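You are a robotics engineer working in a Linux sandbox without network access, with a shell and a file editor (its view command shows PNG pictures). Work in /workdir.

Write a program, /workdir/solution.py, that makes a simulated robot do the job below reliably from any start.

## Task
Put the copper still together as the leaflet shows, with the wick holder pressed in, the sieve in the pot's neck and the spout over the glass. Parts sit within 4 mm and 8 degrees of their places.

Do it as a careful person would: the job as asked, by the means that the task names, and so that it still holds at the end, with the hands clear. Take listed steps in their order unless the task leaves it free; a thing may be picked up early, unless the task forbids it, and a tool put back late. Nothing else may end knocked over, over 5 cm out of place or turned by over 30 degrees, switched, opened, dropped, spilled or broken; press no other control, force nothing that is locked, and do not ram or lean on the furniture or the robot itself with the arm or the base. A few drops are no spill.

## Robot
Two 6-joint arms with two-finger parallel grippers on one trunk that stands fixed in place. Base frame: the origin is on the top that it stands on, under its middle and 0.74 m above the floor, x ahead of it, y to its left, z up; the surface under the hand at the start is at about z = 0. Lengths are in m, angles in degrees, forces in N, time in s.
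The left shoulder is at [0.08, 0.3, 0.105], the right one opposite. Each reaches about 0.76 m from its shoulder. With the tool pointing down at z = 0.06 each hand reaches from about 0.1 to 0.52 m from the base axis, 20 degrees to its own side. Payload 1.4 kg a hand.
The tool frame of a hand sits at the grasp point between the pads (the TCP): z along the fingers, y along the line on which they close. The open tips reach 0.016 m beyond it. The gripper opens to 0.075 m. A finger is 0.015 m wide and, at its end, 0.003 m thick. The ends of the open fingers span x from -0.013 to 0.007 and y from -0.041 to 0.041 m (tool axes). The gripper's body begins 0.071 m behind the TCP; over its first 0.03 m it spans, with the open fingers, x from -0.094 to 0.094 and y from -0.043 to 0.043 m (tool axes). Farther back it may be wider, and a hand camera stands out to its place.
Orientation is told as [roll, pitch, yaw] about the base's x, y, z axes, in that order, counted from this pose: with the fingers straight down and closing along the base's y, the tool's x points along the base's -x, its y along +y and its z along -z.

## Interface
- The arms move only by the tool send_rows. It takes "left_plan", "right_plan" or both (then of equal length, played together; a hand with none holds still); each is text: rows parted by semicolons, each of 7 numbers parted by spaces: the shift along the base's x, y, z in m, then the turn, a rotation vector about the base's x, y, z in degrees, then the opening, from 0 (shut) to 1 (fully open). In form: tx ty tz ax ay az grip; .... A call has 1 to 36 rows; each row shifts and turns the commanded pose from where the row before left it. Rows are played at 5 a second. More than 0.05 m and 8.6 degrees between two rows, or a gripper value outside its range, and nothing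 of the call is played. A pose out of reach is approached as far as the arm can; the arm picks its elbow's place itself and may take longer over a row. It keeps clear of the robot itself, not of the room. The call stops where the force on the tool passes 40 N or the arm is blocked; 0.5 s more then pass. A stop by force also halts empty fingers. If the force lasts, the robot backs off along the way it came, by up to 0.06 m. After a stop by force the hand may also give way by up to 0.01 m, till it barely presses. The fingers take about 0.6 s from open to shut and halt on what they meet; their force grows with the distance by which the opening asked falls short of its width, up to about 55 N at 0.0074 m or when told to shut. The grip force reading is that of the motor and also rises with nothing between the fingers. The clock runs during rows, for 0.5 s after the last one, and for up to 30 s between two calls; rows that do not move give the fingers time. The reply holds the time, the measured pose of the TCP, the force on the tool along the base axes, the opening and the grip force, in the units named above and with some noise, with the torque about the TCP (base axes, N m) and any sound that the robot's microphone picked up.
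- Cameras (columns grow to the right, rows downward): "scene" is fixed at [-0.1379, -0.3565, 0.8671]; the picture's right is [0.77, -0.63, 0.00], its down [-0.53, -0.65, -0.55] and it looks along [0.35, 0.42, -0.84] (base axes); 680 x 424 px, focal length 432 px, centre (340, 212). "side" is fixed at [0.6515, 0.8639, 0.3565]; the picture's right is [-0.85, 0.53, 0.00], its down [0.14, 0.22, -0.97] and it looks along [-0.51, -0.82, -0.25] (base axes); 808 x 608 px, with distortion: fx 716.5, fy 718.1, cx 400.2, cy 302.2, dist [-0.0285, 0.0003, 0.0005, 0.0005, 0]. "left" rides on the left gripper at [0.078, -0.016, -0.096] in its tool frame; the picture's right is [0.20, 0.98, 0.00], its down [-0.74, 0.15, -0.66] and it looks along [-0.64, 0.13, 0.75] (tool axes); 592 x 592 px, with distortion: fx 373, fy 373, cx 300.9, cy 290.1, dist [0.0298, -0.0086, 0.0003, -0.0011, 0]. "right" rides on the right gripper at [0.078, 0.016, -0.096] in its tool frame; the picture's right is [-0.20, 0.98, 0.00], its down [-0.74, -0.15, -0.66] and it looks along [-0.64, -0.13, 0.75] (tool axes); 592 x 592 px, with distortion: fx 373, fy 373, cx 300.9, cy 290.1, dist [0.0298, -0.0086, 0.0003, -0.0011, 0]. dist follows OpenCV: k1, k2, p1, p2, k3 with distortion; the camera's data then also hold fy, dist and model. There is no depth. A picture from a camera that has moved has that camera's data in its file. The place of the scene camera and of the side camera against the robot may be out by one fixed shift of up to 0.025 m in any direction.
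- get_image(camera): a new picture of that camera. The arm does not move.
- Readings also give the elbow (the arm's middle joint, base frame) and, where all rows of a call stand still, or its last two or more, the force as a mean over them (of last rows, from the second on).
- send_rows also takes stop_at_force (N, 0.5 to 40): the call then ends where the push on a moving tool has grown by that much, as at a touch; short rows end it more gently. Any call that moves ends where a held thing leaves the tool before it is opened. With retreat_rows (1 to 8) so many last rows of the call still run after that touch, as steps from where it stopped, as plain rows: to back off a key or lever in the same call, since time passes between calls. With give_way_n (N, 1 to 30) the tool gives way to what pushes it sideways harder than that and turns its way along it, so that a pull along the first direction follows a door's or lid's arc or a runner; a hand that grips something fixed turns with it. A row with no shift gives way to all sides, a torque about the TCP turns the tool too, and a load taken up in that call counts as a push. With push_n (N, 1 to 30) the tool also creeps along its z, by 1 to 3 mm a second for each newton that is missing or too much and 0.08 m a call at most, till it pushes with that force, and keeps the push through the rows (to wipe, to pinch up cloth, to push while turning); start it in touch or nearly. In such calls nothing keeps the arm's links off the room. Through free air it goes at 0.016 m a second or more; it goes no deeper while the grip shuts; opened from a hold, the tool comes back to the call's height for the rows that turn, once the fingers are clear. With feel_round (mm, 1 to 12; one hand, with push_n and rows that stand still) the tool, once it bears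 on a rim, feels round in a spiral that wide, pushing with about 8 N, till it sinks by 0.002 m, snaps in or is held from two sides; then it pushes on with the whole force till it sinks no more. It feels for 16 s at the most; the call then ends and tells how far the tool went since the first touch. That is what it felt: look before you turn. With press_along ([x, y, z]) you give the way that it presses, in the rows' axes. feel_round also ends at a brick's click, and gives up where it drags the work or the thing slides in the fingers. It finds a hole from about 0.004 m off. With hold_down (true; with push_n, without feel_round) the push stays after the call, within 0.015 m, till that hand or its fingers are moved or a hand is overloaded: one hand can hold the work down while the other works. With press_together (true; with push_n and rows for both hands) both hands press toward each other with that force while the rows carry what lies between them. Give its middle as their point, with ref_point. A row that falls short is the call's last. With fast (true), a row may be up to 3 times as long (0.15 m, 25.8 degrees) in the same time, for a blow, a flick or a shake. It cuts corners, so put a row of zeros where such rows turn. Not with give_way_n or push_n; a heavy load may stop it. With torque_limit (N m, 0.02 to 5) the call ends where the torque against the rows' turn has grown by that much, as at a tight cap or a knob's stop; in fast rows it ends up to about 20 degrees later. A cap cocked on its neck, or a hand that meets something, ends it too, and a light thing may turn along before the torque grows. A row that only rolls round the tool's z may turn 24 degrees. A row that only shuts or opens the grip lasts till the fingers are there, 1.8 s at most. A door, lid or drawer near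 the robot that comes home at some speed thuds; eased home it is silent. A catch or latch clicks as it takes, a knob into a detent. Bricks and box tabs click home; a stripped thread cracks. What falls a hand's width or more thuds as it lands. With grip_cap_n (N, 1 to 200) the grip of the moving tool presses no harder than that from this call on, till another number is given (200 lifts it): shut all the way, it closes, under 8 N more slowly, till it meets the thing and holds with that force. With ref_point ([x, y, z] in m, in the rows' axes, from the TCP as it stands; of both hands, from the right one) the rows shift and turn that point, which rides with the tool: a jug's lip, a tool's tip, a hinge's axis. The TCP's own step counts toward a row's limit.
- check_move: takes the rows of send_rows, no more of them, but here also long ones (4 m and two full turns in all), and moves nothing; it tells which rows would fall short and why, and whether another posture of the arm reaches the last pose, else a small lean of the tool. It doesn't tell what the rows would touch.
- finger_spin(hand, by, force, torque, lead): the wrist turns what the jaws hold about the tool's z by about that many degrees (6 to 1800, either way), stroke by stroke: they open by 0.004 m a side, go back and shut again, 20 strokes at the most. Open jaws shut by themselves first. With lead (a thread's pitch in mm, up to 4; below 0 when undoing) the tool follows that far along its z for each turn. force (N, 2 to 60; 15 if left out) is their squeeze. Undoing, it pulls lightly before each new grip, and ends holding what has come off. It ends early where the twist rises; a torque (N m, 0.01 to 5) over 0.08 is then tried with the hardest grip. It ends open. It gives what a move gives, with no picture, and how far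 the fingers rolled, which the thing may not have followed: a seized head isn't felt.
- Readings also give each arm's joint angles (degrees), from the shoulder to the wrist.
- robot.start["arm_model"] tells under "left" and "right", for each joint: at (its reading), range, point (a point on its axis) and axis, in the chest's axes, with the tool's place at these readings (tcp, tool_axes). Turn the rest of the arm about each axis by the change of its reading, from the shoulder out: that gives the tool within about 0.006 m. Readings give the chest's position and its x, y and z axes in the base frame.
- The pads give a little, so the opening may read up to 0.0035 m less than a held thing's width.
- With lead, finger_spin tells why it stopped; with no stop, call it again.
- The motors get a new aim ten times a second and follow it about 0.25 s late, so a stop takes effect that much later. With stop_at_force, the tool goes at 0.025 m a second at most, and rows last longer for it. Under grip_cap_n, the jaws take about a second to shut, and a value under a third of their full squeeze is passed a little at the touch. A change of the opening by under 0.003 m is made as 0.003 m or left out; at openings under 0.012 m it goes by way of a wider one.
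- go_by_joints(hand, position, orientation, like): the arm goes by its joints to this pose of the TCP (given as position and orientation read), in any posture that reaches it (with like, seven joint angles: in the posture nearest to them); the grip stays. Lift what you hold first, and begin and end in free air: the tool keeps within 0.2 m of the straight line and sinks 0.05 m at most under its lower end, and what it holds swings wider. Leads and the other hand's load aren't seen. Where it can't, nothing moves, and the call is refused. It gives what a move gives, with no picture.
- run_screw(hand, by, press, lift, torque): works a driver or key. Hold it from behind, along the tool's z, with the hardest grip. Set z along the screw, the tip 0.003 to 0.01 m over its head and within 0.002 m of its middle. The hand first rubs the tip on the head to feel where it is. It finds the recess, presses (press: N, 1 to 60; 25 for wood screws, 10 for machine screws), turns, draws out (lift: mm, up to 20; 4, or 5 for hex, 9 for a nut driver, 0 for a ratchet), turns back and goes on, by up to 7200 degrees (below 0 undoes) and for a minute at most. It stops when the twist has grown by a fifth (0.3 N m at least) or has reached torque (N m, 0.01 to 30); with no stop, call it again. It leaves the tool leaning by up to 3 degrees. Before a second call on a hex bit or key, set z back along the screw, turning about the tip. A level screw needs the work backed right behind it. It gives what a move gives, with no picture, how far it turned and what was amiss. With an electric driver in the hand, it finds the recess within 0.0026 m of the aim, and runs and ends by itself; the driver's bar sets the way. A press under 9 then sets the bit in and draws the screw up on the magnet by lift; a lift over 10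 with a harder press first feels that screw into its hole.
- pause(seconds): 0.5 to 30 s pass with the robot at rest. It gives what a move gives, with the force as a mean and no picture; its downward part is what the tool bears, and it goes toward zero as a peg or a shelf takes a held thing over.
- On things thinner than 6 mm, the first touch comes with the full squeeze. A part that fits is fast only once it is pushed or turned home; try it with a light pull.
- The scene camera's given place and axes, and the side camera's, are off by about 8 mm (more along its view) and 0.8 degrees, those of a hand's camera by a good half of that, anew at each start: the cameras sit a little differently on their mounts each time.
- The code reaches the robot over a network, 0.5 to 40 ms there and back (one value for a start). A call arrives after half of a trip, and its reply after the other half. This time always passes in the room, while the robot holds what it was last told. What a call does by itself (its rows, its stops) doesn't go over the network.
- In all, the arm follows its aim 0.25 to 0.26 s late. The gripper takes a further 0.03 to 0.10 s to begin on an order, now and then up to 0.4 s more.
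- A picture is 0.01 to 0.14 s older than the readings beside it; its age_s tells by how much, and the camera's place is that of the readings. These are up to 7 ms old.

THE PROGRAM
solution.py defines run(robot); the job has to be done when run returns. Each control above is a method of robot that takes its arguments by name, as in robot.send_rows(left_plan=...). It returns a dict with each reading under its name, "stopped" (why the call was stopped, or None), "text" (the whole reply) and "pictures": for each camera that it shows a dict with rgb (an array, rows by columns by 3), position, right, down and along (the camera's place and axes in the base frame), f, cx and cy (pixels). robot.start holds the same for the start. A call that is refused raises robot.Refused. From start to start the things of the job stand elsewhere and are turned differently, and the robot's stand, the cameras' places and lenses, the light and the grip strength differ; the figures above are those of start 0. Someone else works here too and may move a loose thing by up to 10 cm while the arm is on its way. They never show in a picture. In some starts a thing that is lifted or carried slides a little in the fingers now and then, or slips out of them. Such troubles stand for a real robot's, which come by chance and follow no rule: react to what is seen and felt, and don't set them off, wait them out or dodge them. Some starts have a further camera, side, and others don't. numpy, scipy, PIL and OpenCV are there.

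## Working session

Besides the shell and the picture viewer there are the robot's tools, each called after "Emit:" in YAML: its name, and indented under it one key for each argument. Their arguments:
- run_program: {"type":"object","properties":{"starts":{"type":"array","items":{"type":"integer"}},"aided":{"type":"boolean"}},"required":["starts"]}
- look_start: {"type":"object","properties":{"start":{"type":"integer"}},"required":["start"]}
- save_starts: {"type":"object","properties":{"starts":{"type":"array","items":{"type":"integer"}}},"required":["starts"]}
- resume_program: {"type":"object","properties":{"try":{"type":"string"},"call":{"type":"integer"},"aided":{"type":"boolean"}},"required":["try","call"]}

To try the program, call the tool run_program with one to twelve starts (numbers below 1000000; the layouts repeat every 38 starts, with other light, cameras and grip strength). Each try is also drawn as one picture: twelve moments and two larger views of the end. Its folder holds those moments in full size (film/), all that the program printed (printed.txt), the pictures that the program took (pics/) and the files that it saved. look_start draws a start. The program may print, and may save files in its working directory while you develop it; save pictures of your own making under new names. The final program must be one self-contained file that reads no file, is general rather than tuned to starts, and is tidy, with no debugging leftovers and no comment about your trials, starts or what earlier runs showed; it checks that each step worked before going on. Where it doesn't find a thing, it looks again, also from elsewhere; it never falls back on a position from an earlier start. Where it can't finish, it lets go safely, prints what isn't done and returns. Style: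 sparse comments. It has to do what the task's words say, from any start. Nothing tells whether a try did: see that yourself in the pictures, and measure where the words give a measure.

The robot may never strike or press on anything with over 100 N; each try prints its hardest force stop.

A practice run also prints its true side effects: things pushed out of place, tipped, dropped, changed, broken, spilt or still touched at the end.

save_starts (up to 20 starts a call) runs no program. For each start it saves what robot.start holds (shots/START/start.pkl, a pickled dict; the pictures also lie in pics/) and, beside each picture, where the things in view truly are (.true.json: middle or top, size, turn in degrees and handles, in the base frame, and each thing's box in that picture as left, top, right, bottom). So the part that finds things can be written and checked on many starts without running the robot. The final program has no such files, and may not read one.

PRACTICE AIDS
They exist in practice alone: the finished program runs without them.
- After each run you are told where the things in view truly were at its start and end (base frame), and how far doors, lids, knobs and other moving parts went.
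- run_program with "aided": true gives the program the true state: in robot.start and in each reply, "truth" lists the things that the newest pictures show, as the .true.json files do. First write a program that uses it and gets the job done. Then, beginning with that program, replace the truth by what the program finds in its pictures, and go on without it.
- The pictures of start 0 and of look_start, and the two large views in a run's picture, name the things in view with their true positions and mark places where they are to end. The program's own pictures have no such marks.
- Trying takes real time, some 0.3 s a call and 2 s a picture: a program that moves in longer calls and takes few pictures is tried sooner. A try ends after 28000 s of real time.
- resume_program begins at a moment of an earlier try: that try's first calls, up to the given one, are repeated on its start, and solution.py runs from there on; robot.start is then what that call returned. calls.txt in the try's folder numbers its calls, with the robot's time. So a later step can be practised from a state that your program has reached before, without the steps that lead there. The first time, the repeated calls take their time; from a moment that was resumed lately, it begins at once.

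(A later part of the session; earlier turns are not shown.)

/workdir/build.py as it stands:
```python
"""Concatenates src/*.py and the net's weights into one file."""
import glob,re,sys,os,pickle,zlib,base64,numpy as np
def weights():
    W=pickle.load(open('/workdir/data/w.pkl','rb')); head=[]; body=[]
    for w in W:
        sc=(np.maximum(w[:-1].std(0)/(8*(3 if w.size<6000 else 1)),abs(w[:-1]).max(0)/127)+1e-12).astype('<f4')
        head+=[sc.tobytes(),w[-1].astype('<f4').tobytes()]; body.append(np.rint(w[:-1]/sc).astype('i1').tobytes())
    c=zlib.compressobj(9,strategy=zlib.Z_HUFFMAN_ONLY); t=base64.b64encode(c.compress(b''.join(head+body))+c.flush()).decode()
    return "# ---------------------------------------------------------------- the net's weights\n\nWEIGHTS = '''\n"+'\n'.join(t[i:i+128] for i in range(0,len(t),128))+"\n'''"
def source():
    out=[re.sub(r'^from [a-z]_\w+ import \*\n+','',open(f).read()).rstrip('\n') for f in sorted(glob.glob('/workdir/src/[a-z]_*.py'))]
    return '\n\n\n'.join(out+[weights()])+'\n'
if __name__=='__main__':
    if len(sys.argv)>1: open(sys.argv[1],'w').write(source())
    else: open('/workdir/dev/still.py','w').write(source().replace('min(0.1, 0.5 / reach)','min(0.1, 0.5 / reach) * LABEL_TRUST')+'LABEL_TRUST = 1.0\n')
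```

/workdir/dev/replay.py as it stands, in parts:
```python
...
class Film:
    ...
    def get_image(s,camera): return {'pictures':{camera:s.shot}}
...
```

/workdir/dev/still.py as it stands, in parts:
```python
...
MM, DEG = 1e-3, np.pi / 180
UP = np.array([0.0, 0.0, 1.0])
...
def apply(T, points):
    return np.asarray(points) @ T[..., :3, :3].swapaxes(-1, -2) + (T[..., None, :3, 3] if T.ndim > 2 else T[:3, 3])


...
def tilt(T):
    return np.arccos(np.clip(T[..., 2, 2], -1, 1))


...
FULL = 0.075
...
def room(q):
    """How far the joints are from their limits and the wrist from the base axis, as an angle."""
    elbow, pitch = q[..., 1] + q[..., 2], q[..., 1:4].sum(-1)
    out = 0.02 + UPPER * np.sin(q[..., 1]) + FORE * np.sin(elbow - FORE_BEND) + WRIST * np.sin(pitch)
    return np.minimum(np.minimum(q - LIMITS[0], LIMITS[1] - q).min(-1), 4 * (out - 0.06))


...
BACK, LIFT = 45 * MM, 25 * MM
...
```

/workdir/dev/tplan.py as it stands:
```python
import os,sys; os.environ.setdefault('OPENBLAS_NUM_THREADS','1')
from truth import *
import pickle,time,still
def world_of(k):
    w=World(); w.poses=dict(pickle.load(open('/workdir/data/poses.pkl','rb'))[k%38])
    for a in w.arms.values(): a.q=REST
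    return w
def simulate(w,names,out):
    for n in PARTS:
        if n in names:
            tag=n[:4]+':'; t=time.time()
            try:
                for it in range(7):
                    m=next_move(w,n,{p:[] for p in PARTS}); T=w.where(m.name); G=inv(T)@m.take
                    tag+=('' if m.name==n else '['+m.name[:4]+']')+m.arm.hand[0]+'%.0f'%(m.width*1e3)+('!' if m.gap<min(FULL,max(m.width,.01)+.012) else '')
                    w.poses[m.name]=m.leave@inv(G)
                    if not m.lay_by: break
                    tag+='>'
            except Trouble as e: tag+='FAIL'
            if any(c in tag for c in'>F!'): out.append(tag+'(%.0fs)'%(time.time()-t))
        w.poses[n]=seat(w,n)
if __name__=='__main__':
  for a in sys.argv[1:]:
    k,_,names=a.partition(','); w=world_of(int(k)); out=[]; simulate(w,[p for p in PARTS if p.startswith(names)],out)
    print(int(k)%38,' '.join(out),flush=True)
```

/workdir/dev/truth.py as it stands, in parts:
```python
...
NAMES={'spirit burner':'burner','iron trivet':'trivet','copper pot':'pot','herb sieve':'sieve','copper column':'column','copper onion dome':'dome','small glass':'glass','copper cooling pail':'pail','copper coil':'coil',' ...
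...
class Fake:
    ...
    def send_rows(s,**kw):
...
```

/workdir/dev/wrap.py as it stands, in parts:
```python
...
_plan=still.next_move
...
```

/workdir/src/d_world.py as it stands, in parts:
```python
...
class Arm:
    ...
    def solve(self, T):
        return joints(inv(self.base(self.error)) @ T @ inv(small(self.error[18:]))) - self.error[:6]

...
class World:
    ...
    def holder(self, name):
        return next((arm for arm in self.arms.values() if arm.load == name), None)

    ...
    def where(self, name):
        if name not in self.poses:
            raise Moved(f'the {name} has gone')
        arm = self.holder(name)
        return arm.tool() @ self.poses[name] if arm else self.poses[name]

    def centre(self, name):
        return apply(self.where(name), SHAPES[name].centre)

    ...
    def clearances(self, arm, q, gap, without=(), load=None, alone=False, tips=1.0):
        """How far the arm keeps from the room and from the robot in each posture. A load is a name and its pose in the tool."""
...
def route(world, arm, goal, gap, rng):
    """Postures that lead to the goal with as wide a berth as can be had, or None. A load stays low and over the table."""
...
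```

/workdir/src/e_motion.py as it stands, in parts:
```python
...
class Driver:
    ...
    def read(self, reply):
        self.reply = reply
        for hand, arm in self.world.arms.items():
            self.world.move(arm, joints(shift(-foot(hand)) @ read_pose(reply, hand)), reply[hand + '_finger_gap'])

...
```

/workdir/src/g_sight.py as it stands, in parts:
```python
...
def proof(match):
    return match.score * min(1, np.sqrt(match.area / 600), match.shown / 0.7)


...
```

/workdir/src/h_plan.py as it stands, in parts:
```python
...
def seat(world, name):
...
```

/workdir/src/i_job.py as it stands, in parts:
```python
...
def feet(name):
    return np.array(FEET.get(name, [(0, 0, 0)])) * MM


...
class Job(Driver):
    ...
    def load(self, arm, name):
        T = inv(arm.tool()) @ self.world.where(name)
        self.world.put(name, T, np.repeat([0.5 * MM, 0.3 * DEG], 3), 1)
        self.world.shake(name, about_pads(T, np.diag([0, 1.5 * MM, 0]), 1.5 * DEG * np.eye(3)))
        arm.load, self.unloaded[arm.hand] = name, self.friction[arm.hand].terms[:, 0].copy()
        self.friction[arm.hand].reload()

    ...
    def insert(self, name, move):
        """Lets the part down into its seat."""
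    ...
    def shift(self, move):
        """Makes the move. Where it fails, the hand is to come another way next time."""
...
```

```bash
cd /workdir/dev; python3 rv.py 042_start253 130,131,132,133 fit thermometer 80; grep -n "thermometer\|'pipe'" ../src/c_models.py
```

```text
81:    'pipe': Shape(
86:        Tube(bezier([(0, 0, 98.8), (38.4, 0, 133.7), (139.4, 0, 127.8), (130, 0, 20.3)], 40), 9.6, 'pipe')),
87:    'thermometer': Shape(Lathe(
88:        [(0, 0, 'thermometer stem'), (2, 0), (2.4, 0.5), (2.4, 16.1, 'thermometer'), (14.9, 19), (14.9, 30.4),
89:         (14.1, 30.4, 'thermometer dial'), (0, 30.4)])),
```

View /workdir/tmp/a.jpg

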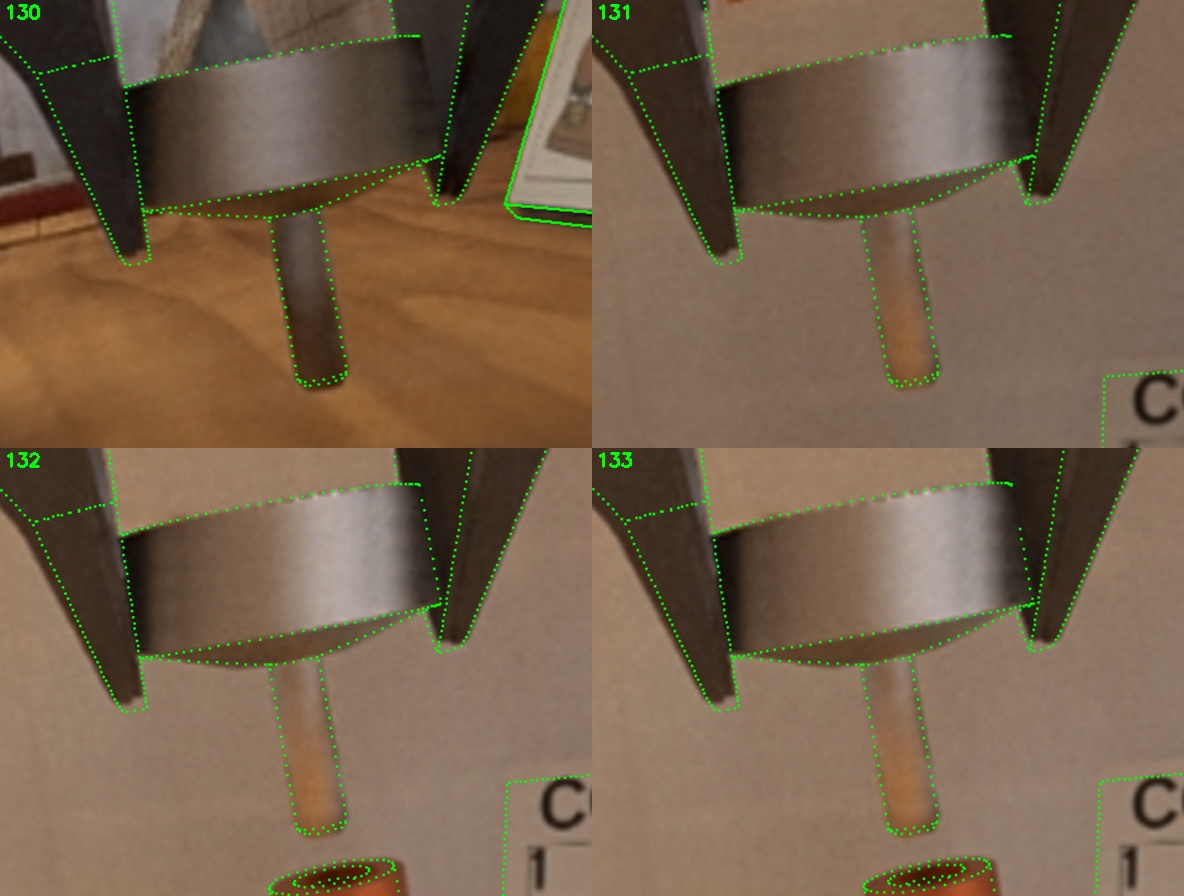

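```bash
cd /workdir/dev; cat kicks.py; python3 kicks.py '0[2-4]*' 12 | cut -c1-260; ls -t | head -60 | tr '\n' ' '; sed -n 1,94p ../src/c_models.py | grep -n -A8 "'pipe':\|'dome':\|'trivet':"
```

```text
"""kicks.py RUNGLOB: seated parts that jumped between two pictures"""
import sys,glob,pickle,os,re,collections
from truth import *
cnt=collections.Counter(); runs=0
for d in sorted(glob.glob('/workdir/runs/'+sys.argv[1])):
    if not os.path.exists(d+'/log.txt'): continue
    step={}; cur=''
    for l in open(d+'/log.txt'):
        w=l.split()
        if not w: continue
        if w[0] in('pick','insert','lay','press'): cur=w[0]+' '+w[1]; cnt[cur]+=w[0]=='insert'
        elif w[0]=='release': cur+=' rel'
        elif w[0]=='pic': step[int(w[1])]=cur
    last={}; runs+=1; shown=0
    for k in sorted(step):
        f=d+'/looks/%03d.pkl'%k
        if not os.path.exists(f): continue
        l=pickle.load(open(f,'rb')); ev=[]
        for t in l['truth'] or []:
            n=NAMES.get(t['name'])
            if n in l['done'] and n in last and n not in('wick',):
                k0,o=last[n]; dp=norm(np.subtract(t['centre'],o['centre']))*1e3; dy=(t['yaw']-o['yaw']+180)%360-180
                if dp>2.9 or abs(dy)>float(sys.argv[2]): ev.append('%s %.0fmm %.0f(%d)'%(n[:4],dp,dy,k-k0))
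            if n in l['done']: last[n]=k,t
            else: last.pop(n,None)
        if ev and shown<3: print(d[-12:],k,step[k],ev); shown+=1
print(runs,{k:v for k,v in cnt.items() if v})
023_start121 133 insert thermometer ['pot 200mm 112(1)', 'siev 342mm 115(1)', 'colu 358mm 98(1)', 'dome 354mm -124(1)', 'glas 4mm -11(1)', 'pipe 68mm -66(1)']
023_start121 134 pick thermometer ['pipe 341mm 21(1)']
023_start121 135 pick thermometer ['pipe 88mm -67(1)']
028_start214 123 insert pipe ['colu 221mm -134(1)', 'dome 304mm -36(1)']
028_start214 124 insert pipe ['colu 145mm 4(1)', 'dome 88mm -149(1)']
028_start214 125 insert pipe ['colu 490mm 175(1)']
033_start227 75 insert dome ['colu 5mm 1(1)']
033_start227 76 insert dome ['colu 5mm 0(1)']
034_start225 124 insert pipe rel ['triv 111mm -70(1)', 'pot 211mm -21(1)', 'siev 271mm -12(1)', 'colu 194mm 68(1)', 'dome 298mm 28(1)']
034_start226 140 insert thermometer rel ['pipe 22mm 16(1)']
034_start230 130 lay dome ['pot 4mm 1(1)', 'siev 4mm 0(1)', 'colu 4mm 1(1)']
034_start230 131 lay dome rel ['colu 3mm 0(1)']
034_start230 161 lay dome ['pot 3mm -1(1)', 'siev 5mm 0(1)', 'colu 5mm 0(1)']
034_start233 120 insert pipe rel ['coil 3mm 0(1)']
034_start235 109 pick thermometer ['pipe 3mm 2(1)']
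042_start253 134 insert thermometer ['triv 153mm -162(1)', 'pot 250mm 129(1)', 'siev 320mm 28(1)', 'colu 357mm -136(1)', 'dome 481mm -38(1)', 'pipe 231mm 95(1)']
96 {'insert burner': 84, 'insert wick': 71, 'insert trivet': 67, 'insert pot': 69, 'insert sieve': 67, 'insert column': 68, 'insert dome': 78, 'insert glass': 65, 'insert pail': 71, 'insert coil': 100, 'insert pipe': 64, 'insert thermometer': 57}
__pycache__ wrap.py still.py e43.py dry.py e42.py e41.py still_old.py t3.py e3.py pv.py ev2.py t2.py e2.py e1.py t1.py probe.py kicks.py sl.py tq.py tpick.py dbg.py tfall.py truth.py e.py evf.py keep3.py keep2.py keep.py ins.py again.py slips.py ed.py hog.py train.py shw.py klabel.py drops.py rv.py replay.py re2.py t11.py t10.py t9.py lost.py sm.py q5.py cal.py t8.py evv.py ev.py jlabel.py t7.py t6.py tplan.py t5.py t4.py q4.py q3.py label.py 52:    'trivet': Shape(
53-        ring(37.7, 47.9, 58.1, 67.9, 1.5, 'trivet'),
54-        *(Lathe([(0, 0, 'trivet leg'), (2.6, 0), (3.6, 1), (3.6, 58.1), (0, 58.1)], at=at) for at in LEGS)),
55-    'pot': Shape(Lathe(
56-        [(0, 0, 'pot'), (34.6, 0), (35.6, 1), (35.6, 7.7), (43.2, 7.7), (47, 16), (49.2, 24), (50, 32), (48.9, 40),
57-         (46.3, 48), (41.6, 56), (33.8, 63), (24, 70, 'pot neck'), (24, 89.9), (21.9, 89.9), (20.7, 88.6, 'pot inside'),
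58-         (20.7, 71), (17, 71), (17, 70), (40, 40), (33, 5), (0, 5)])),
59-    'sieve': Shape(Lathe(
60-        [(0, 0, 'sieve'), (19.8, 0), (19.8, 2.5), (2.6, 2.5, 'sieve knob'), (2.6, 20), (6.1, 22.5), (6.3, 34.2),
--
66:    'dome': Shape(Lathe(
67-        [(0, 0, 'dome foot'), (19, 0), (19.9, 0.9), (19.9, 11.8), (23.8, 11.8, 'dome'), (27.2, 18), (29, 24), (29.4, 30),
68-         (28.3, 36.5), (24.3, 44), (17.4, 50), (11.6, 56), (9.5, 60.2, 'dome neck'), (9.5, 74), (7.4, 74), (5.5, 72.1),
69-         (5.5, 60), (0, 60)])),
70-    'glass': Shape(Lathe(
71-        [(0, 0, 'glass'), (19.3, 0), (20.1, 40), (17, 40, 'glass inside'), (17, 6), (0, 6)])),
72-    'pail': Shape(
73-        Lathe([(0, 0, 'pail'), (34.5, 0), (35.5, 1), (35.5, 85.3), (37.5, 86.9), (37.5, 89.7), (33.6, 89.7, 'pail inside'),
74-               (33.6, 2.5), (12, 2.5), (12, 33), (9.8, 33), (5.7, 22), (5.7, 2.5), (0, 2.5)]),
--
81:    'pipe': Shape(
82-        Lathe([(0, 81.2, 'pipe end'), (4, 81.2), (5, 82.2), (5, 93.2), (10.3, 93.2), (10.3, 95.5), (6.1, 98.7, 'pipe well'),
83-               (6.1, 132.7), (3.7, 132.7), (2.8, 131.8), (2.8, 112), (0, 112)]),
84-        Lathe([(0, 0, 'pipe end'), (4, 0), (5, 1), (5, 11.8), (10.3, 11.8), (10.3, 14.1), (6.1, 17.3), (0, 17.3)],
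85-              at=(130, 0, 0)),
86-        Tube(bezier([(0, 0, 98.8), (38.4, 0, 133.7), (139.4, 0, 127.8), (130, 0, 20.3)], 40), 9.6, 'pipe')),
87-    'thermometer': Shape(Lathe(
88-        [(0, 0, 'thermometer stem'), (2, 0), (2.4, 0.5), (2.4, 16.1, 'thermometer'), (14.9, 19), (14.9, 30.4),
89-         (14.1, 30.4, 'thermometer dial'), (0, 30.4)])),
```

```bash
cd /workdir/dev; cat probe.py; cat again.py; cat ins.py | head -40; ls ../runs/042_start253/snaps | tail -12; ls ../runs | tail -40 | tr '\n' ' '
```

```text
from wrap import *
SEED,CAP,LOW,HIGH=1,6,320.8,327.5
def state(robot):
    r=robot.get_image(camera='left'); return {NAMES.get(t['name']):t for t in r['truth']}
def show(tr): return ' '.join('%s%s/%d/%d'%(n[:4],[round(1e3*c) for c in tr[n]['centre']],tr[n]['tilt'],tr[n]['yaw']) for n in('pipe','dome') if n in tr)
def move(robot,d,n=6,**k):
    d=np.r_[d,np.zeros(6-len(d))]*[1e-3,1e-3,1e-3,1,1,1]/n
    r=robot.send_rows(right_plan=';'.join([' '.join('%.6f'%v for v in d)+' 0']*n),**k); return r,[l for l in r['text'].split('\n') if 'heard' in l]
def run(robot):
    rng=np.random.default_rng(SEED); aim=np.zeros(6); ends={1:np.array([-.8,.3,-6,-.2,-.3,0]),-1:np.array([.5,-.2,5,.1,.2,0])}
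    for cap,count in((CAP,40),(200,40)):
        move(robot,[0,0,0],2,grip_cap_n=cap); old=state(robot); print('cap',cap,show(old))
        for k in range(count):
            for s in (1,-1):
                to=ends[s]+np.r_[rng.normal(0,.5,2),0,0,0,0]; r,h=move(robot,to-aim); aim=to; h=h or r['stopped']; zz=r['right_position'][2]*1e3
                ends[s][2]+=np.clip(.4*((LOW if s>0 else HIGH)-zz),-1,1)
                if h or s>0:
                    tr=state(robot); jump=any(abs(tr[n]['yaw']-old[n]['yaw'])>3 or abs(tr[n]['tilt']-old[n]['tilt'])>1.5 for n in('pipe','dome') if n in tr and n in old); old=tr
                    if h or jump or k==count-1: print(k,s,'z %.1f'%zz,r['right_contact_force'],h,show(tr),ends[1][2],ends[-1][2])
                if h: return
from slips import *
import wrap
class Again(Slippy):
    def look(s,arm):
        s.k+=1
        if s.k>123: raise SystemExit
        l=pickle.load(open('/workdir/runs/028_start214/looks/%03d.pkl'%s.k,'rb')); w=pickle.loads(l['after']); s.robot.n+=1
        log('pic',s.k,l['call'],s.robot.n,(arm.q-w.arms[arm.hand].q)/DEG,'lead',s.friction['right'].terms.T.ravel()/DEG)
        s.world.poses,s.world.cov=w.poses,w.cov
        for h in SIDE: s.world.arms[h].error=w.arms[h].error
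        return {'pipe':Match(.8)}
def run(robot):
    job=pickle.load(open('/workdir/runs/028_start214/snaps/0381_pipe.pkl','rb')); job.__class__=Again; job.robot=Spy(robot); job.robot.n=381; job.reply=robot.start; job.k=111
    try: job.work()
    except SystemExit: pass
"""ins.py RUNGLOB: for each insert, the true height above the seat and sideways miss at each look of the holder"""
import sys,glob,re,pickle
from truth import *
Z=dict(burner=.035,wick=.055,trivet=.054,pot=.125,sieve=.169,column=.187,dome=.240,glass=.040,pail=.115,coil=.135,pipe=.251,thermometer=.316)
for d in sorted(glob.glob('/workdir/runs/'+sys.argv[1])):
    cur=None; rows=[]
    for l in open(d+'/log.txt'):
        w=l.split()
        if not w: continue
        if w[0]=='plan': hand=w[2][0]
        if w[0]=='insert': cur=w[1]; out=[]
        elif cur and w[0]=='pic' and w[3]==hand:
            try: t={NAMES.get(t['name']):t for t in pickle.load(open(d+'/looks/%03d.pkl'%int(w[1]),'rb'))['truth']}
            except Exception: continue
            if cur in t: out.append('%d'%round(1e3*(t[cur]['centre'][2]-Z[cur])))
        elif cur and w[0] in('ADVANCE','!!'):
            if len(out)>int(sys.argv[2])+(cur=='coil'): print(d.split('/')[-1],cur,' '.join(out),l.strip() if w[0]=='!!' else '')
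            cur=None
0442_thermometer.pkl
0455_thermometer.pkl
0468_thermometer.pkl
0478_pot.pkl
0583_trivet.pkl
0593_trivet.pkl
0607_pot.pkl
0607_trivet.pkl
0618_pot.pkl
0675_pot.pkl
0675_sieve.pkl
0679_sieve.pkl
033_start227 033_start228 033_start229 034_start225 034_start226 034_start230 034_start231 034_start232 034_start233 034_start234 034_start235 035_start225 036_start225 037_start225 038_start225 039_start240 039_start241 039_start242 039_start243 039_start244 039_start245 039_start246 039_start247 040_start240 040_start242 040_start244 040_start248 040_start249 040_start250 040_start251 040_start252 041_start240 042_start253 042_start254 042_start255 042_start256 042_start257 042_start258 042_start259 042_start260 
```

```bash
cd /workdir; cat > solution.py <<'EOF'
import sys; sys.path.insert(0,'/workdir/dev')
from truth import NAMES
def show(r): return ' '.join('%s%s/%.1f/%d'%(NAMES.get(t['name'],'?')[:4],[round(1e3*c,1) for c in t['centre']],t['tilt'],t['yaw']) for t in r['truth'] if NAMES.get(t['name']) in('pipe','dome','thermometer','pot','trivet','coil','column'))
def run(robot):
    print([l for l in robot.start['text'].split('\n') if 'heard' in l or 'right_pos' in l])
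    print(show(robot.get_image(camera='right')))
    print(show(robot.get_image(camera='scene')))
    rows=[(.5,),(1.5,),(1.5,),(1.5,),(1.5,),(.5,)]
    for (w,) in rows:
        d=[v*w/7 for v in(-1.7e-3,2.1e-3,-8.3e-3,.5,.4,.8)]
        r=robot.send_rows(right_plan=' '.join('%.6f'%v for v in d)+' 0')
        print(r['right_position'],r['right_contact_force'],r['right_finger_gap'],[l for l in r['text'].split('\n') if 'heard' in l])
        print('   ',show(robot.get_image(camera='right')))
EOF
```

```text
(no output)
```

Emit:
resume_program:
  try: "042_start253"
  call: 449
  aided: true

```text
start 253: the program ran to its end; ended at 679 s after 14 calls; force stops 0; side effects: still gauge is still touched; picture: runs/043_start253/film.png
truly, at the start (base frame, m): spirit burner middle [0.453, -0.069, 0.015], turned 88.0 degrees; iron trivet middle [0.172, 0.162, 0.034], turned 17.0 degrees; copper pot middle [0.422, 0.199, 0.045], turned -117.0 degrees; herb sieve middle [0.413, 0.091, 0.019], turned 115.0 degrees; copper column middle [0.227, 0.047, 0.029], turned -79.0 degrees; copper onion dome middle [0.265, 0.396, 0.037], turned 95.0 degrees; small glass middle [0.145, -0.142, 0.02], turned 85.0 degrees; copper cooling pail middle [0.379, -0.443, 0.045], turned 67.0 degrees; copper coil middle [0.198, -0.434, 0.024], turned -118.0 degrees; swan neck pipe middle [0.47, -0.435, 0.077], turned -90.0 degrees; round thermometer middle [0.448, -0.169, 0.016], turned -166.0 degrees; wick holder middle [0.429, -0.562, 0.011], turned -56.0 degrees
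truly, at the end (base frame, m): spirit burner middle [0.33, -0.075, 0.035], turned 117.0 degrees; iron trivet middle [0.331, -0.075, 0.054], turned -90.0 degrees; copper pot middle [0.331, -0.076, 0.125], turned -151.0 degrees; herb sieve middle [0.33, -0.077, 0.169], turned 98.0 degrees; copper column middle [0.331, -0.075, 0.187], turned -40.0 degrees; copper onion dome middle [0.331, -0.076, 0.24], turned 66.0 degrees; small glass middle [0.331, -0.271, 0.04], turned -111.0 degrees; copper cooling pail middle [0.331, -0.218, 0.115], turned -90.0 degrees; copper coil middle [0.331, -0.205, 0.135], turned 67.0 degrees; swan neck pipe middle [0.331, -0.14, 0.251], turned -90.0 degrees; round thermometer middle [0.33, -0.075, 0.326], turned 147.0 degrees; wick holder middle [0.33, -0.075, 0.055], turned 174.0 degrees; leaflet middle [0.645, -0.133, 0.133], turned -90.0 degrees
['right_position: [0.3339, -0.0851, 0.3346]']
triv[331.0, -75.0, 54.0]/0.0/-90 pot[331.0, -76.0, 125.0]/0.0/-151 colu[331.0, -75.0, 187.0]/0.0/-40 dome[331.0, -76.0, 240.0]/0.0/66 coil[331.0, -205.0, 135.0]/0.0/67 pipe[331.0, -140.0, 251.0]/0.0/-90 ther[331.0, -75.0, 333.0]/2.0/146
triv[331.0, -75.0, 54.0]/0.0/-90 pot[331.0, -76.0, 125.0]/0.0/-151 colu[331.0, -75.0, 187.0]/0.0/-40 dome[331.0, -76.0, 240.0]/0.0/66 coil[331.0, -205.0, 135.0]/0.0/67 pipe[331.0, -140.0, 251.0]/0.0/-90 ther[331.0, -75.0, 333.0]/2.0/146
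[0.3336, -0.0848, 0.3344] [0.9, -0.1, 2.1] 0.0291 []
    triv[331.0, -75.0, 54.0]/0.0/-90 pot[331.0, -76.0, 125.0]/0.0/-151 colu[331.0, -75.0, 187.0]/0.0/-40 dome[331.0, -76.0, 240.0]/0.0/66 coil[331.0, -205.0, 135.0]/0.0/67 pipe[331.0, -140.0, 251.0]/0.0/-90 ther[331.0, -75.0, 333.0]/2.0/146
[0.3338, -0.0849, 0.3333] [1.5, 0.9, 2.9] 0.0291 []
    triv[331.0, -75.0, 54.0]/0.0/-90 pot[331.0, -76.0, 125.0]/0.0/-151 colu[331.0, -75.0, 187.0]/0.0/-40 dome[331.0, -76.0, 240.0]/0.0/66 coil[331.0, -205.0, 135.0]/0.0/67 pipe[331.0, -140.0, 251.0]/0.0/-90 ther[331.0, -75.0, 332.0]/2.0/146
[0.3333, -0.0847, 0.3312] [2.2, 0.1, 2.5] 0.0291 []
    triv[331.0, -75.0, 54.0]/0.0/-90 pot[331.0, -76.0, 125.0]/0.0/-151 colu[331.0, -75.0, 187.0]/0.0/-40 dome[331.0, -76.0, 240.0]/0.0/66 coil[331.0, -205.0, 135.0]/0.0/67 pipe[331.0, -140.0, 251.0]/0.0/-90 ther[331.0, -75.0, 330.0]/2.0/146
[0.3337, -0.0849, 0.3293] [0.6, 0.4, -0.3] 0.0294 []
    triv[331.0, -75.0, 54.0]/0.0/-90 pot[331.0, -76.0, 125.0]/0.0/-151 colu[331.0, -75.0, 187.0]/0.0/-40 dome[331.0, -76.0, 240.0]/0.0/66 coil[331.0, -205.0, 135.0]/0.0/67 pipe[331.0, -140.0, 251.0]/0.0/-90 ther[331.0, -75.0, 328.0]/2.0/147
[0.3324, -0.0843, 0.3278] [1.3, 0.2, 1.6] 0.0291 []
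    triv[331.0, -75.0, 54.0]/0.0/-90 pot[331.0, -76.0, 125.0]/0.0/-151 colu[331.0, -75.0, 187.0]/0.0/-40 dome[331.0, -76.0, 240.0]/0.0/66 coil[331.0, -205.0, 135.0]/0.0/67 pipe[331.0, -140.0, 251.0]/0.0/-90 ther[330.0, -75.0, 326.0]/2.0/147
[0.3324, -0.0843, 0.3277] [0.6, 0.8, 1.1] 0.0291 []
    triv[331.0, -75.0, 54.0]/0.0/-90 pot[331.0, -76.0, 125.0]/0.0/-151 colu[331.0, -75.0, 187.0]/0.0/-40 dome[331.0, -76.0, 240.0]/0.0/66 coil[331.0, -205.0, 135.0]/0.0/67 pipe[331.0, -140.0, 251.0]/0.0/-90 ther[330.0, -75.0, 326.0]/2.0/147
```

```bash
cd /workdir; cat > dev/probe2.py <<'EOF'
from wrap import *
import json
def state(robot):
    r=robot.get_image(camera='right'); return {NAMES.get(t['name']):t for t in r['truth']}
def show(tr): return ' '.join('%s%s/%d/%d'%(n[:4],[round(1e3*c) for c in tr[n]['centre']],tr[n]['tilt'],tr[n]['yaw']) for n in('thermometer','pipe','dome') if n in tr)
def move(robot,d,n=6,**k):
    w=np.minimum(np.minimum(np.arange(n)+.5,np.arange(n)[::-1]+.5),1.5); w/=w.sum(); d=np.r_[d,np.zeros(6-len(d))]*[1e-3,1e-3,1e-3,1,1,1]
    r=robot.send_rows(right_plan=';'.join(' '.join('%.6f'%v for v in d*u)+' 0' for u in w),**k); return r,[l for l in r['text'].split('\n') if 'heard' in l]
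def run(robot):
    P='/workdir/tmp/conds.json'; C=json.load(open(P)); c=C.pop(0); json.dump(C,open(P,'w')); print(c)
    rng=np.random.default_rng(c['seed']); aim=np.zeros(6); ends={1:np.array([-1.7,2.1,-8.3,.5,.4,.8]),-1:np.array([0,0,3.,0,0,0])}
    ref={1:np.array([332.6,-84.4,c.get('low',327.5)]),-1:np.array([333.6,-84.9,c.get('high',334.7)])}
    move(robot,[0,0,0],2,grip_cap_n=c['cap']); old=state(robot); print(show(old)); ev=0
    for k in range(c['n']):
        for s in (1,-1):
            off=np.r_[rng.normal(0,c['sig'],2),0,0,0,0]; to=ends[s]+off; r,h=move(robot,to-aim,c['rows']); aim=to; h=h or r['stopped']; p=np.array(r['right_position'])*1e3
            ends[s][:3]+=np.clip(.25*(ref[s]-p),-.7,.7)
            if h or (s>0 and k%c.get('every',1)==0):
                tr=state(robot); jump=any(abs(tr[n]['yaw']-old[n]['yaw'])>3 or abs(tr[n]['tilt']-old[n]['tilt'])>1.5 for n in('pipe','dome','thermometer') if n in tr and n in old); old=tr
                if h or (jump and ev<10) or k%50==49: ev+=1; print(k,s,p,r['right_contact_force'],r['right_finger_gap'],h,show(tr))
            if h: return
EOF
echo '[{"seed":1,"cap":6,"n":150,"sig":0.4,"rows":6},{"seed":2,"cap":6,"n":150,"sig":0.4,"rows":6}]' > tmp/conds.json
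printf "import sys; sys.path.insert(0,'/workdir/dev')\nfrom probe2 import run\n" > solution.py
```

```text
(no output)
```

Emit:
resume_program:
  try: "042_start253"
  call: 449
  aided: true

```text
start 253: the program ran to its end; ended at 818 s after 126 calls; force stops 0; side effects: still gauge is still touched; picture: runs/044_start253/film.png
truly, at the start (base frame, m): spirit burner middle [0.453, -0.069, 0.015], turned 88.0 degrees; iron trivet middle [0.172, 0.162, 0.034], turned 17.0 degrees; copper pot middle [0.422, 0.199, 0.045], turned -117.0 degrees; herb sieve middle [0.413, 0.091, 0.019], turned 115.0 degrees; copper column middle [0.227, 0.047, 0.029], turned -79.0 degrees; copper onion dome middle [0.265, 0.396, 0.037], turned 95.0 degrees; small glass middle [0.145, -0.142, 0.02], turned 85.0 degrees; copper cooling pail middle [0.379, -0.443, 0.045], turned 67.0 degrees; copper coil middle [0.198, -0.434, 0.024], turned -118.0 degrees; swan neck pipe middle [0.47, -0.435, 0.077], turned -90.0 degrees; round thermometer middle [0.448, -0.169, 0.016], turned -166.0 degrees; wick holder middle [0.429, -0.562, 0.011], turned -56.0 degrees
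truly, at the end (base frame, m): spirit burner middle [0.33, -0.075, 0.035], turned 117.0 degrees; iron trivet middle [0.346, -0.097, 0.07], turned -97.0 degrees; copper pot middle [0.368, -0.126, 0.128], turned -143.0 degrees; herb sieve middle [0.356, -0.103, 0.163], turned 134.0 degrees; copper column middle [0.317, 0.185, 0.024], turned -71.0 degrees; copper onion dome middle [0.171, 0.13, 0.026], turned 122.0 degrees; small glass middle [0.331, -0.271, 0.04], turned -111.0 degrees; copper cooling pail middle [0.329, -0.221, 0.116], turned -91.0 degrees; copper coil middle [0.326, -0.21, 0.137], turned 68.0 degrees; swan neck pipe middle [0.19, -0.141, 0.024], turned -20.0 degrees; round thermometer middle [0.328, -0.079, 0.355], turned 143.0 degrees; wick holder middle [0.33, -0.075, 0.055], turned 173.0 degrees; leaflet middle [0.645, -0.133, 0.133], turned -90.0 degrees
{'seed': 1, 'cap': 6, 'n': 150, 'sig': 0.4, 'rows': 6}
ther[331, -75, 333]/2/146 pipe[331, -140, 251]/0/-90 dome[331, -76, 240]/0/66
40 -1 [335.4 -84.9 335.2] [-0.1, 0.0, -0.4] 0.0285 ['heard: thud'] ther[328, -79, 355]/4/143 pipe[190, -141, 24]/97/-20 dome[171, 130, 26]/108/122
```

```bash
cd /workdir; python3 - <<'EOF'
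s=open('dev/probe2.py').read()
s=s.replace("""            if h or (s>0 and k%c.get('every',1)==0):""","""            if s>0 and not h and c.get('rest'):
                r=robot.pause(seconds=c['rest']); h=['REST '+l for l in r['text'].split('\\n') if 'heard' in l]
            if h or (s>0 and k%c.get('every',1)==c.get('every',1)-1):""")
s=s.replace("(jump and ev<10) or k%50==49","(jump and ev<4) or k==c['n']-1")
open('dev/probe2.py','w').write(s)
EOF
echo '[{"seed":2,"cap":6,"n":60,"sig":0.4,"rows":2,"rest":20,"every":10},{"seed":3,"cap":6,"n":300,"sig":0.4,"rows":2,"every":25},{"seed":4,"cap":6,"n":300,"sig":0.4,"rows":3,"low":330.5,"every":25}]' > tmp/conds.json
```

```text
(no output)
```

Emit:
resume_program:
  try: "042_start253"
  call: 449
  aided: true

```text
start 253: the program ran to its end; ended at 1010 s after 48 calls; force stops 0; side effects: still head is still touched; still gauge is still touched; still gauge does not stay where it was left; picture: runs/045_start253/film.png
truly, at the start (base frame, m): spirit burner middle [0.453, -0.069, 0.015], turned 88.0 degrees; iron trivet middle [0.172, 0.162, 0.034], turned 17.0 degrees; copper pot middle [0.422, 0.199, 0.045], turned -117.0 degrees; herb sieve middle [0.413, 0.091, 0.019], turned 115.0 degrees; copper column middle [0.227, 0.047, 0.029], turned -79.0 degrees; copper onion dome middle [0.265, 0.396, 0.037], turned 95.0 degrees; small glass middle [0.145, -0.142, 0.02], turned 85.0 degrees; copper cooling pail middle [0.379, -0.443, 0.045], turned 67.0 degrees; copper coil middle [0.198, -0.434, 0.024], turned -118.0 degrees; swan neck pipe middle [0.47, -0.435, 0.077], turned -90.0 degrees; round thermometer middle [0.448, -0.169, 0.016], turned -166.0 degrees; wick holder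 middle [0.429, -0.562, 0.011], turned -56.0 degrees
truly, at the end (base frame, m): spirit burner middle [0.331, -0.075, 0.035], turned 117.0 degrees; iron trivet middle [0.32, -0.111, 0.054], turned -73.0 degrees; copper pot middle [0.319, -0.111, 0.128], turned -117.0 degrees; herb sieve middle [0.301, -0.113, 0.168], turned 121.0 degrees; copper column middle [0.212, -0.151, 0.024], turned 64.0 degrees; copper onion dome middle [0.091, -0.172, 0.031], turned 57.0 degrees; small glass middle [0.331, -0.271, 0.04], turned -111.0 degrees; copper cooling pail middle [0.33, -0.218, 0.115], turned -91.0 degrees; copper coil middle [0.33, -0.205, 0.135], turned 68.0 degrees; swan neck pipe middle [0.126, -0.18, 0.01], turned -63.0 degrees; round thermometer middle [0.329, -0.078, 0.355], turned 143.0 degrees; wick holder middle [0.331, -0.075, 0.055], turned 173.0 degrees; leaflet middle [0.645, -0.133, 0.133], turned -90.0 degrees
{'seed': 2, 'cap': 6, 'n': 60, 'sig': 0.4, 'rows': 2, 'rest': 20, 'every': 10}
ther[331, -75, 333]/2/146 pipe[331, -140, 251]/0/-90 dome[331, -76, 240]/0/66
14 1 [333.2 -83.7 328. ] [-0.3, 0.0, 1.3] 0.0285 ['REST heard: thud, thud, thud, thud'] ther[329, -78, 355]/8/143 pipe[126, -180, 10]/94/-63 dome[91, -172, 31]/69/57
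```

Emit:
resume_program:
  try: "042_start253"
  call: 449
  aided: true

```text
start 253: the program ran to its end; ended at 1124 s after 496 calls; force stops 0; side effects: still gauge is still touched; picture: runs/046_start253/film.png
truly, at the start (base frame, m): spirit burner middle [0.453, -0.069, 0.015], turned 88.0 degrees; iron trivet middle [0.172, 0.162, 0.034], turned 17.0 degrees; copper pot middle [0.422, 0.199, 0.045], turned -117.0 degrees; herb sieve middle [0.413, 0.091, 0.019], turned 115.0 degrees; copper column middle [0.227, 0.047, 0.029], turned -79.0 degrees; copper onion dome middle [0.265, 0.396, 0.037], turned 95.0 degrees; small glass middle [0.145, -0.142, 0.02], turned 85.0 degrees; copper cooling pail middle [0.379, -0.443, 0.045], turned 67.0 degrees; copper coil middle [0.198, -0.434, 0.024], turned -118.0 degrees; swan neck pipe middle [0.47, -0.435, 0.077], turned -90.0 degrees; round thermometer middle [0.448, -0.169, 0.016], turned -166.0 degrees; wick holder middle [0.429, -0.562, 0.011], turned -56.0 degrees
truly, at the end (base frame, m): spirit burner middle [0.33, -0.075, 0.035], turned 117.0 degrees; iron trivet middle [0.359, -0.111, 0.058], turned -86.0 degrees; copper pot middle [0.452, -0.146, 0.046], turned -135.0 degrees; copper column middle [0.455, 0.232, 0.035], turned 165.0 degrees; copper onion dome middle [0.153, -0.04, 0.025], turned 97.0 degrees; small glass middle [0.331, -0.271, 0.04], turned -111.0 degrees; copper cooling pail middle [0.33, -0.218, 0.115], turned -91.0 degrees; copper coil middle [0.332, -0.205, 0.135], turned 68.0 degrees; swan neck pipe middle [0.205, -0.044, 0.021], turned -139.0 degrees; round thermometer middle [0.325, -0.081, 0.365], turned 148.0 degrees; wick holder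 middle [0.33, -0.075, 0.055], turned 174.0 degrees; leaflet middle [0.653, -0.134, 0.133], turned -89.0 degrees
{'seed': 3, 'cap': 6, 'n': 300, 'sig': 0.4, 'rows': 2, 'every': 25}
ther[331, -75, 333]/2/146 pipe[331, -140, 251]/0/-90 dome[331, -76, 240]/0/66
241 -1 [334.1 -85.1 336.2] [0.4, -0.2, -2.5] 0.0279 ['heard: thud, thud, thud'] ther[325, -81, 365]/4/148 pipe[205, -44, 21]/47/-139 dome[153, -40, 25]/108/97
```

Emit:
resume_program:
  try: "042_start253"
  call: 449
  aided: true

```text
start 253: the program ran to its end; ended at 771 s after 89 calls; force stops 0; side effects: still gauge is still touched; picture: runs/047_start253/film.png
truly, at the start (base frame, m): spirit burner middle [0.453, -0.069, 0.015], turned 88.0 degrees; iron trivet middle [0.172, 0.162, 0.034], turned 17.0 degrees; copper pot middle [0.422, 0.199, 0.045], turned -117.0 degrees; herb sieve middle [0.413, 0.091, 0.019], turned 115.0 degrees; copper column middle [0.227, 0.047, 0.029], turned -79.0 degrees; copper onion dome middle [0.265, 0.396, 0.037], turned 95.0 degrees; small glass middle [0.145, -0.142, 0.02], turned 85.0 degrees; copper cooling pail middle [0.379, -0.443, 0.045], turned 67.0 degrees; copper coil middle [0.198, -0.434, 0.024], turned -118.0 degrees; swan neck pipe middle [0.47, -0.435, 0.077], turned -90.0 degrees; round thermometer middle [0.448, -0.169, 0.016], turned -166.0 degrees; wick holder middle [0.429, -0.562, 0.011], turned -56.0 degrees
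truly, at the end (base frame, m): spirit burner middle [0.33, -0.075, 0.035], turned 117.0 degrees; iron trivet middle [0.33, -0.117, 0.062], turned -59.0 degrees; copper pot middle [0.343, -0.116, 0.133], turned -119.0 degrees; copper column middle [0.307, -0.077, 0.183], turned 13.0 degrees; copper onion dome middle [0.28, -0.035, 0.203], turned 41.0 degrees; small glass middle [0.331, -0.271, 0.04], turned -111.0 degrees; copper cooling pail middle [0.329, -0.219, 0.115], turned -93.0 degrees; copper coil middle [0.329, -0.206, 0.135], turned 67.0 degrees; swan neck pipe middle [0.28, 0.017, 0.1], turned 53.0 degrees; round thermometer middle [0.331, -0.076, 0.365], turned 137.0 degrees; wick holder middle [0.33, -0.075, 0.055], turned 174.0 degrees; leaflet middle [0.645, -0.133, 0.133], turned -90.0 degrees
{'seed': 4, 'cap': 6, 'n': 300, 'sig': 0.4, 'rows': 3, 'low': 330.5, 'every': 25}
ther[331, -75, 333]/2/146 pipe[331, -140, 251]/0/-90 dome[331, -76, 240]/0/66
42 1 [336.7 -83.6 339.5] [0.6, 0.2, 0.9] 0.0285 ['heard: thud'] ther[331, -76, 365]/2/137 pipe[280, 13, 95]/174/52 dome[284, -39, 208]/63/43
```

```bash
cd /workdir; python3 build.py solution.py; cd dev; python3 ins.py '0[2-4]*' 0 | grep -E "pipe|thermo" | awk '{s=$1; $1=""; print substr(s,1,3) substr(s,10), $0}' | cut -c1-90 | sed 's/thermometer/T/; s/pipe/P/' | paste -sd'|' | sed 's/  / /g' | fold -w 4000
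```

```text
02239 P 25 15 8 14 6 0|02239 P 26 !! the place is out of the left arm's reach|02241 P 27 17 7 0|02241 T 35 21 12 0|02241 T 31 19 17 20 9 0|02241 T 33 20 10 0|02241 T 31 19 10 0|02241 T 32 19 9 0|023121 P 24 21 0 0|023121 T 35 19 -11 !! the thermometer is not in the hand|023124 P 24 15 8 13 8 11 7 0|023124 T 32 20 9 0|023126 P 26 16 8 15 8 15 9 15 7 15 7 0|023126 T 29 18 8 0|023142 P 27 12 7 13 7 0|023142 T 38 16 9 0|023149 P 29 15 5 0|023149 T 34 !! the place is out of the right arm's reach|023149 T -300 !! the thermometer is not in the hand|024152 P 26 26 12 12 10 10 16 16 10 9 16 16 10 10 15 15 10 10 16 16 11 11 15 15 6 6 0|024152 T 34 19 19 12 0|024155 P 27 15 12 13 10 14 11 16 11 14 11 15 10 16 10 !! the pipe does not go in|024157 P 26 15 12 14 12 15 12 16 12 13 12 15 12 15 12 !! the pipe does not go in|024158 P 21 19 13 14 12 14 12 13 12 14 12 14 12 14 12 !! the pipe does not go in|024161 P 27 16 12 15 13 14 13 15 13 14 12 14 8 15 13 !! the pipe does not go in|024163 P 27 16 8 14 9 15 9 14 10 15 10 15 10 16 9 !! the pipe does not go in|025191 P 24 15 9 15 8 14 5 0|025191 T 31 21 12 20 8 0|025194 P 26 13 5 0|025194 T 35 20 8 0|025199 P 24 12 2 0|025199 P 24 14 7 16 5 0|025199 T 33 18 17 22 17 21 10 0|028214 P 38 15 9 15 10 14 14 15 !! the dome has gone|028216 P 25 13 9 15 8 15 6 0|028216 T 29 17 7 0|028218 P 24 14 7 16 6 0|028218 P 23 17 4 0|028218 T 36 16 6 0Traceback (most recent call last):
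  File "/workdir/dev/ins.py", line 7, in <module>
    for l in open(d+'/log.txt'):
             ~~~~^^^^^^^^^^^^^^
FileNotFoundError: [Errno 2] No such file or directory: '/workdir/runs/029_start214/log.txt'
```

```bash
cd /workdir/dev; cat > t12.py <<'EOF'
from wrap import *
import tfall
job=pickle.load(open('../runs/042_start253/snaps/0679_sieve.pkl','rb')); w=job.world
for n in w.poses: print(n,(w.centre(n)*1e3).round(),'%.0f'%(tilt(w.where(n))/DEG),'%.2f'%w.proof[n],end='; ')
print(len(w.shunned['right']))
w.shunned['right']=[]
m=still._plan if hasattr(still,'_plan') else None
import wrap; m=wrap._plan(w,'sieve',False,job.rng); arm=m.arm
print(m.gap,arm.gap,arm.q/DEG,m.take[:3,3])
q=arm.solve(m.take@shift(-np.array([0.12,0.095,0.07,BACK,0])[:,None]*UP))
print(room(q)/DEG,w.clearances(arm,q,FULL)*1e3,w.clearances(arm,q,m.gap)*1e3,w.clearances(arm,arm.q[None],FULL)*1e3)
for qq in q[:4]: print(route(w,arm,qq,FULL,job.rng) is not None)
EOF
cd ../tmp; python3 -c "import sys; sys.path.insert(0,'/workdir/dev'); import os; os.chdir('/workdir/dev'); exec(open('t12.py').read())"; sed -n 385,396p ../runs/042_start253/log.txt | cut -c1-200
```

```text
board [ 381. -287.   52.] 0 0.94; leaflet [ 638. -140.  130.] 0 0.94; burner [343. -78.  35.] 0 0.93; pail [ 342. -221.  115.] 0 0.95; glass [ 342. -274.   40.] 0 0.83; wick [343. -78.  54.] 0 0.88; coil [ 343. -209.  134.] 0 0.60; thermometer [ 189. -336.   15.] 91 0.69; column [ 552. -319.   23.] 90 0.74; dome [ 552. -456.   26.] 108 0.69; pot [345. -78. 125.] 0 0.93; trivet [344. -78.  54.] 0 0.82; sieve [ 529. -281.   12.] 110 0.84; 23
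0.0476 0.075 [  4.8  19.   65.6  83.  -12.7  11.1] [ 0.5 -0.3  0. ]
[26.6 31.3 35.8 40.  45.9] [[ 11.9 239.9]
 [  8.4 255.3]
 [  1.  271.3]
 [ -3.9 287.2]
 [ -0.2 316.1]] [[ 25.2 239.9]
 [ 21.8 255.3]
 [ 12.8 271.3]
 [  6.7 287.2]
 [  1.  316.1]] [[ 46.7 164.3]]
True
True
True
False
  FORGET sieve
  pic 218 c675 r 0.8s coil:0.44/4541 colu:0.44/2484 pot:0.93/25555 triv:0.71/1510 siev:0.05/907 | triv[13.2 -3.3 -0.4]/0.1(0.0) pot[13.1 -2.7  0. ]/0.5(0.0)
ADVANCE pot call 675 t 1112 cpu 201
ADVANCE sieve call 675 t 1112 cpu 201
  try_seat sieve
  inspect sieve
  pic 219 c677 r 0.9s pot:0.81/23501 siev:0.00/3354 | pot[13.7 -3.1 -0.4]/0.2(0.0) siev[-172.6  198.2  157.1]/0.0(112.0)
  FORGET sieve
  pic 220 c679 r 1.1s siev:0.84/2176 | pot[13.7 -3.1 -0.4]/0.2(0.0) siev[12.  -5.3  0.3]/110.4(112.0)
  plan sieve right w 40 gap 48 d 10 lay lean 28 67 1.3s
  pick sieve 
!! no free way for the right arm
```

```bash
cd /workdir/dev; sed -i 's/^    cur=None; rows=\[\]/    cur=None; rows=[]\n    if not os.path.exists(d+"\/log.txt"): continue/; s/^import sys,glob,re,pickle/import sys,glob,re,pickle,os/' ins.py; python3 ins.py '0[3-4]*' 0 > ../tmp/ins.txt; for n in pipe thermometer; do grep -E " $n " ../tmp/ins.txt | awk '{s=$1; $1=""; $2=""; print substr(s,1,3) "/" substr(s,10) $0}' | cut -c1-70 | paste -sd'|' | sed 's/  / /g'; echo; done
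```

```text
033/222 24 14 3 0|033/223 25 15 5 0|033/224 25 17 4 0|033/226 24 17 3 0|033/226 23 15 5 0|033/227 24 14 9 17 4 0|033/228 26 13 4 0|033/228 29 29 19 19 9 9 15 5 0|033/229 25 14 0 0|034/225 28 14 5 -191|034/226 30 10 2 0|034/230 30 9 1 0|034/231 26 16 3 0|034/232 21 18 1 0|034/232 23 15 2 0|034/232 22 13 3 0|034/232 25 13 4 0|034/232 25 13 5 0|034/233 24 15 0 0|034/234 25 15 0 0|034/235 27 11 3 0|040/240 25 11 0 0|040/242 22 19 1 0|040/244 26 17 11 16 2 0|040/244 25 18 3 0|040/248 26 12 1 0|040/249 20 15 4 0|040/250 30 16 5 0|040/251 25 14 1 0|040/252 36 15 2 0|042/253 27 17 0 0|042/254 26 15 2 0|042/255 25 15 2 0|042/256 22 16 9 15 7 14 2 0|042/257 28 15 5 0|042/258 20 14 8 15 3 0|042/259 28 15 5 0|042/260 25 15 5 0

033/222 28 21 7 0|033/223 34 19 9 0|033/224 34 17 7 0|033/227 34 15 17 21 8 0|033/228 34 20 7 0|033/229 35 21 9 0|034/226 33 15 10 1|034/226 29 20 9|034/226 33 19 9 -1040|034/230 35 17 17 8 0|034/231 31 19 5 0|034/232 33 16 8 0|034/233 33 20 7 0|034/234 35 21 17 20 9 0|034/235 34 17 !! the thermometer has slid in the fingers|034/235 44 44 !! cannot tell how the thermometer lies in the hand|034/235 28 22 22 8 0|040/240 31 17 6 0|040/242 43 34 12 0|040/244 31 19 9 0|040/244 30 19 9 0|040/248 31 21 7 0|040/249 35 20 9 0|040/250 36 36 20 9 0|040/251 30 21 9 0|040/252 30 22 10 0|042/253 35 21 21 22 22 !! the thermometer has slid in the fingers|042/253 32 19 9 -301|042/254 29 16 7 0|042/255 34 19 10 0|042/256 32 18 8 0|042/257 36 19 8 0|042/258 32 21 9 0|042/259 33 17 17 !! the thermometer has slid in the fingers|042/259 43 43 !! cannot tell how the thermometer lies in the hand|042/259 33 18 7 0|042/260 28 19 9 0
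```

```bash
cd /workdir/dev; cat > t13.py <<'EOF'
import sys,glob,pickle,os
from truth import *
Z=dict(pipe=.251,thermometer=.316)
for name in Z:
  print(name)
  for d in sorted(glob.glob('/workdir/runs/0[34]*')):
    if not os.path.exists(d+'/log.txt'): continue
    cur=None; out=[]
    for l in open(d+'/log.txt'):
        w=l.split()
        if not w: continue
        if w[0]=='plan': hand=w[2][0]
        if w[0]=='insert': cur=w[1]; n=0
        elif cur==name and w[0]=='pic':
            L=pickle.load(open(d+'/looks/%03d.pkl'%int(w[1]),'rb')); W=pickle.loads(L['after']); t={NAMES.get(t['name']):t for t in L['truth']}; n+=w[3]==hand
            if not W.holder(name) or n<3: continue
            try: h=1e3*(apply(W.where(name),feet(name))-apply(seat(W,name),feet(name)))[:,2].max()
            except Exception: continue
            out.append(('%.0f(%s)'%(h,'%d,%d'%(round(1e3*(t[name]['centre'][2]-Z[name])),t[name]['tilt']) if name in t else '')) if w[3]==hand else 's%.0f'%h)
        elif cur and w[0] in('ADVANCE','!!'): cur=None
    if out: print(' '.join(out),end=' | ')
  print()
EOF
python3 t13.py
```

```text
pipeTraceback (most recent call last):
  File "/workdir/dev/t13.py", line 15, in <module>
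    L=pickle.load(open(d+'/looks/%03d.pkl'%int(w[1]),'rb')); W=pickle.loads(L['after']); t={NAMES.get(t['name']):t for t in L['truth']}; n+=w[3]==hand
                  ~~~~^^^^^^^^^^^^^^^^^^^^^^^^^^^^^^^^^^^^
FileNotFoundError: [Errno 2] No such file or directory: '/workdir/runs/031_start214/looks/112.pkl'
```

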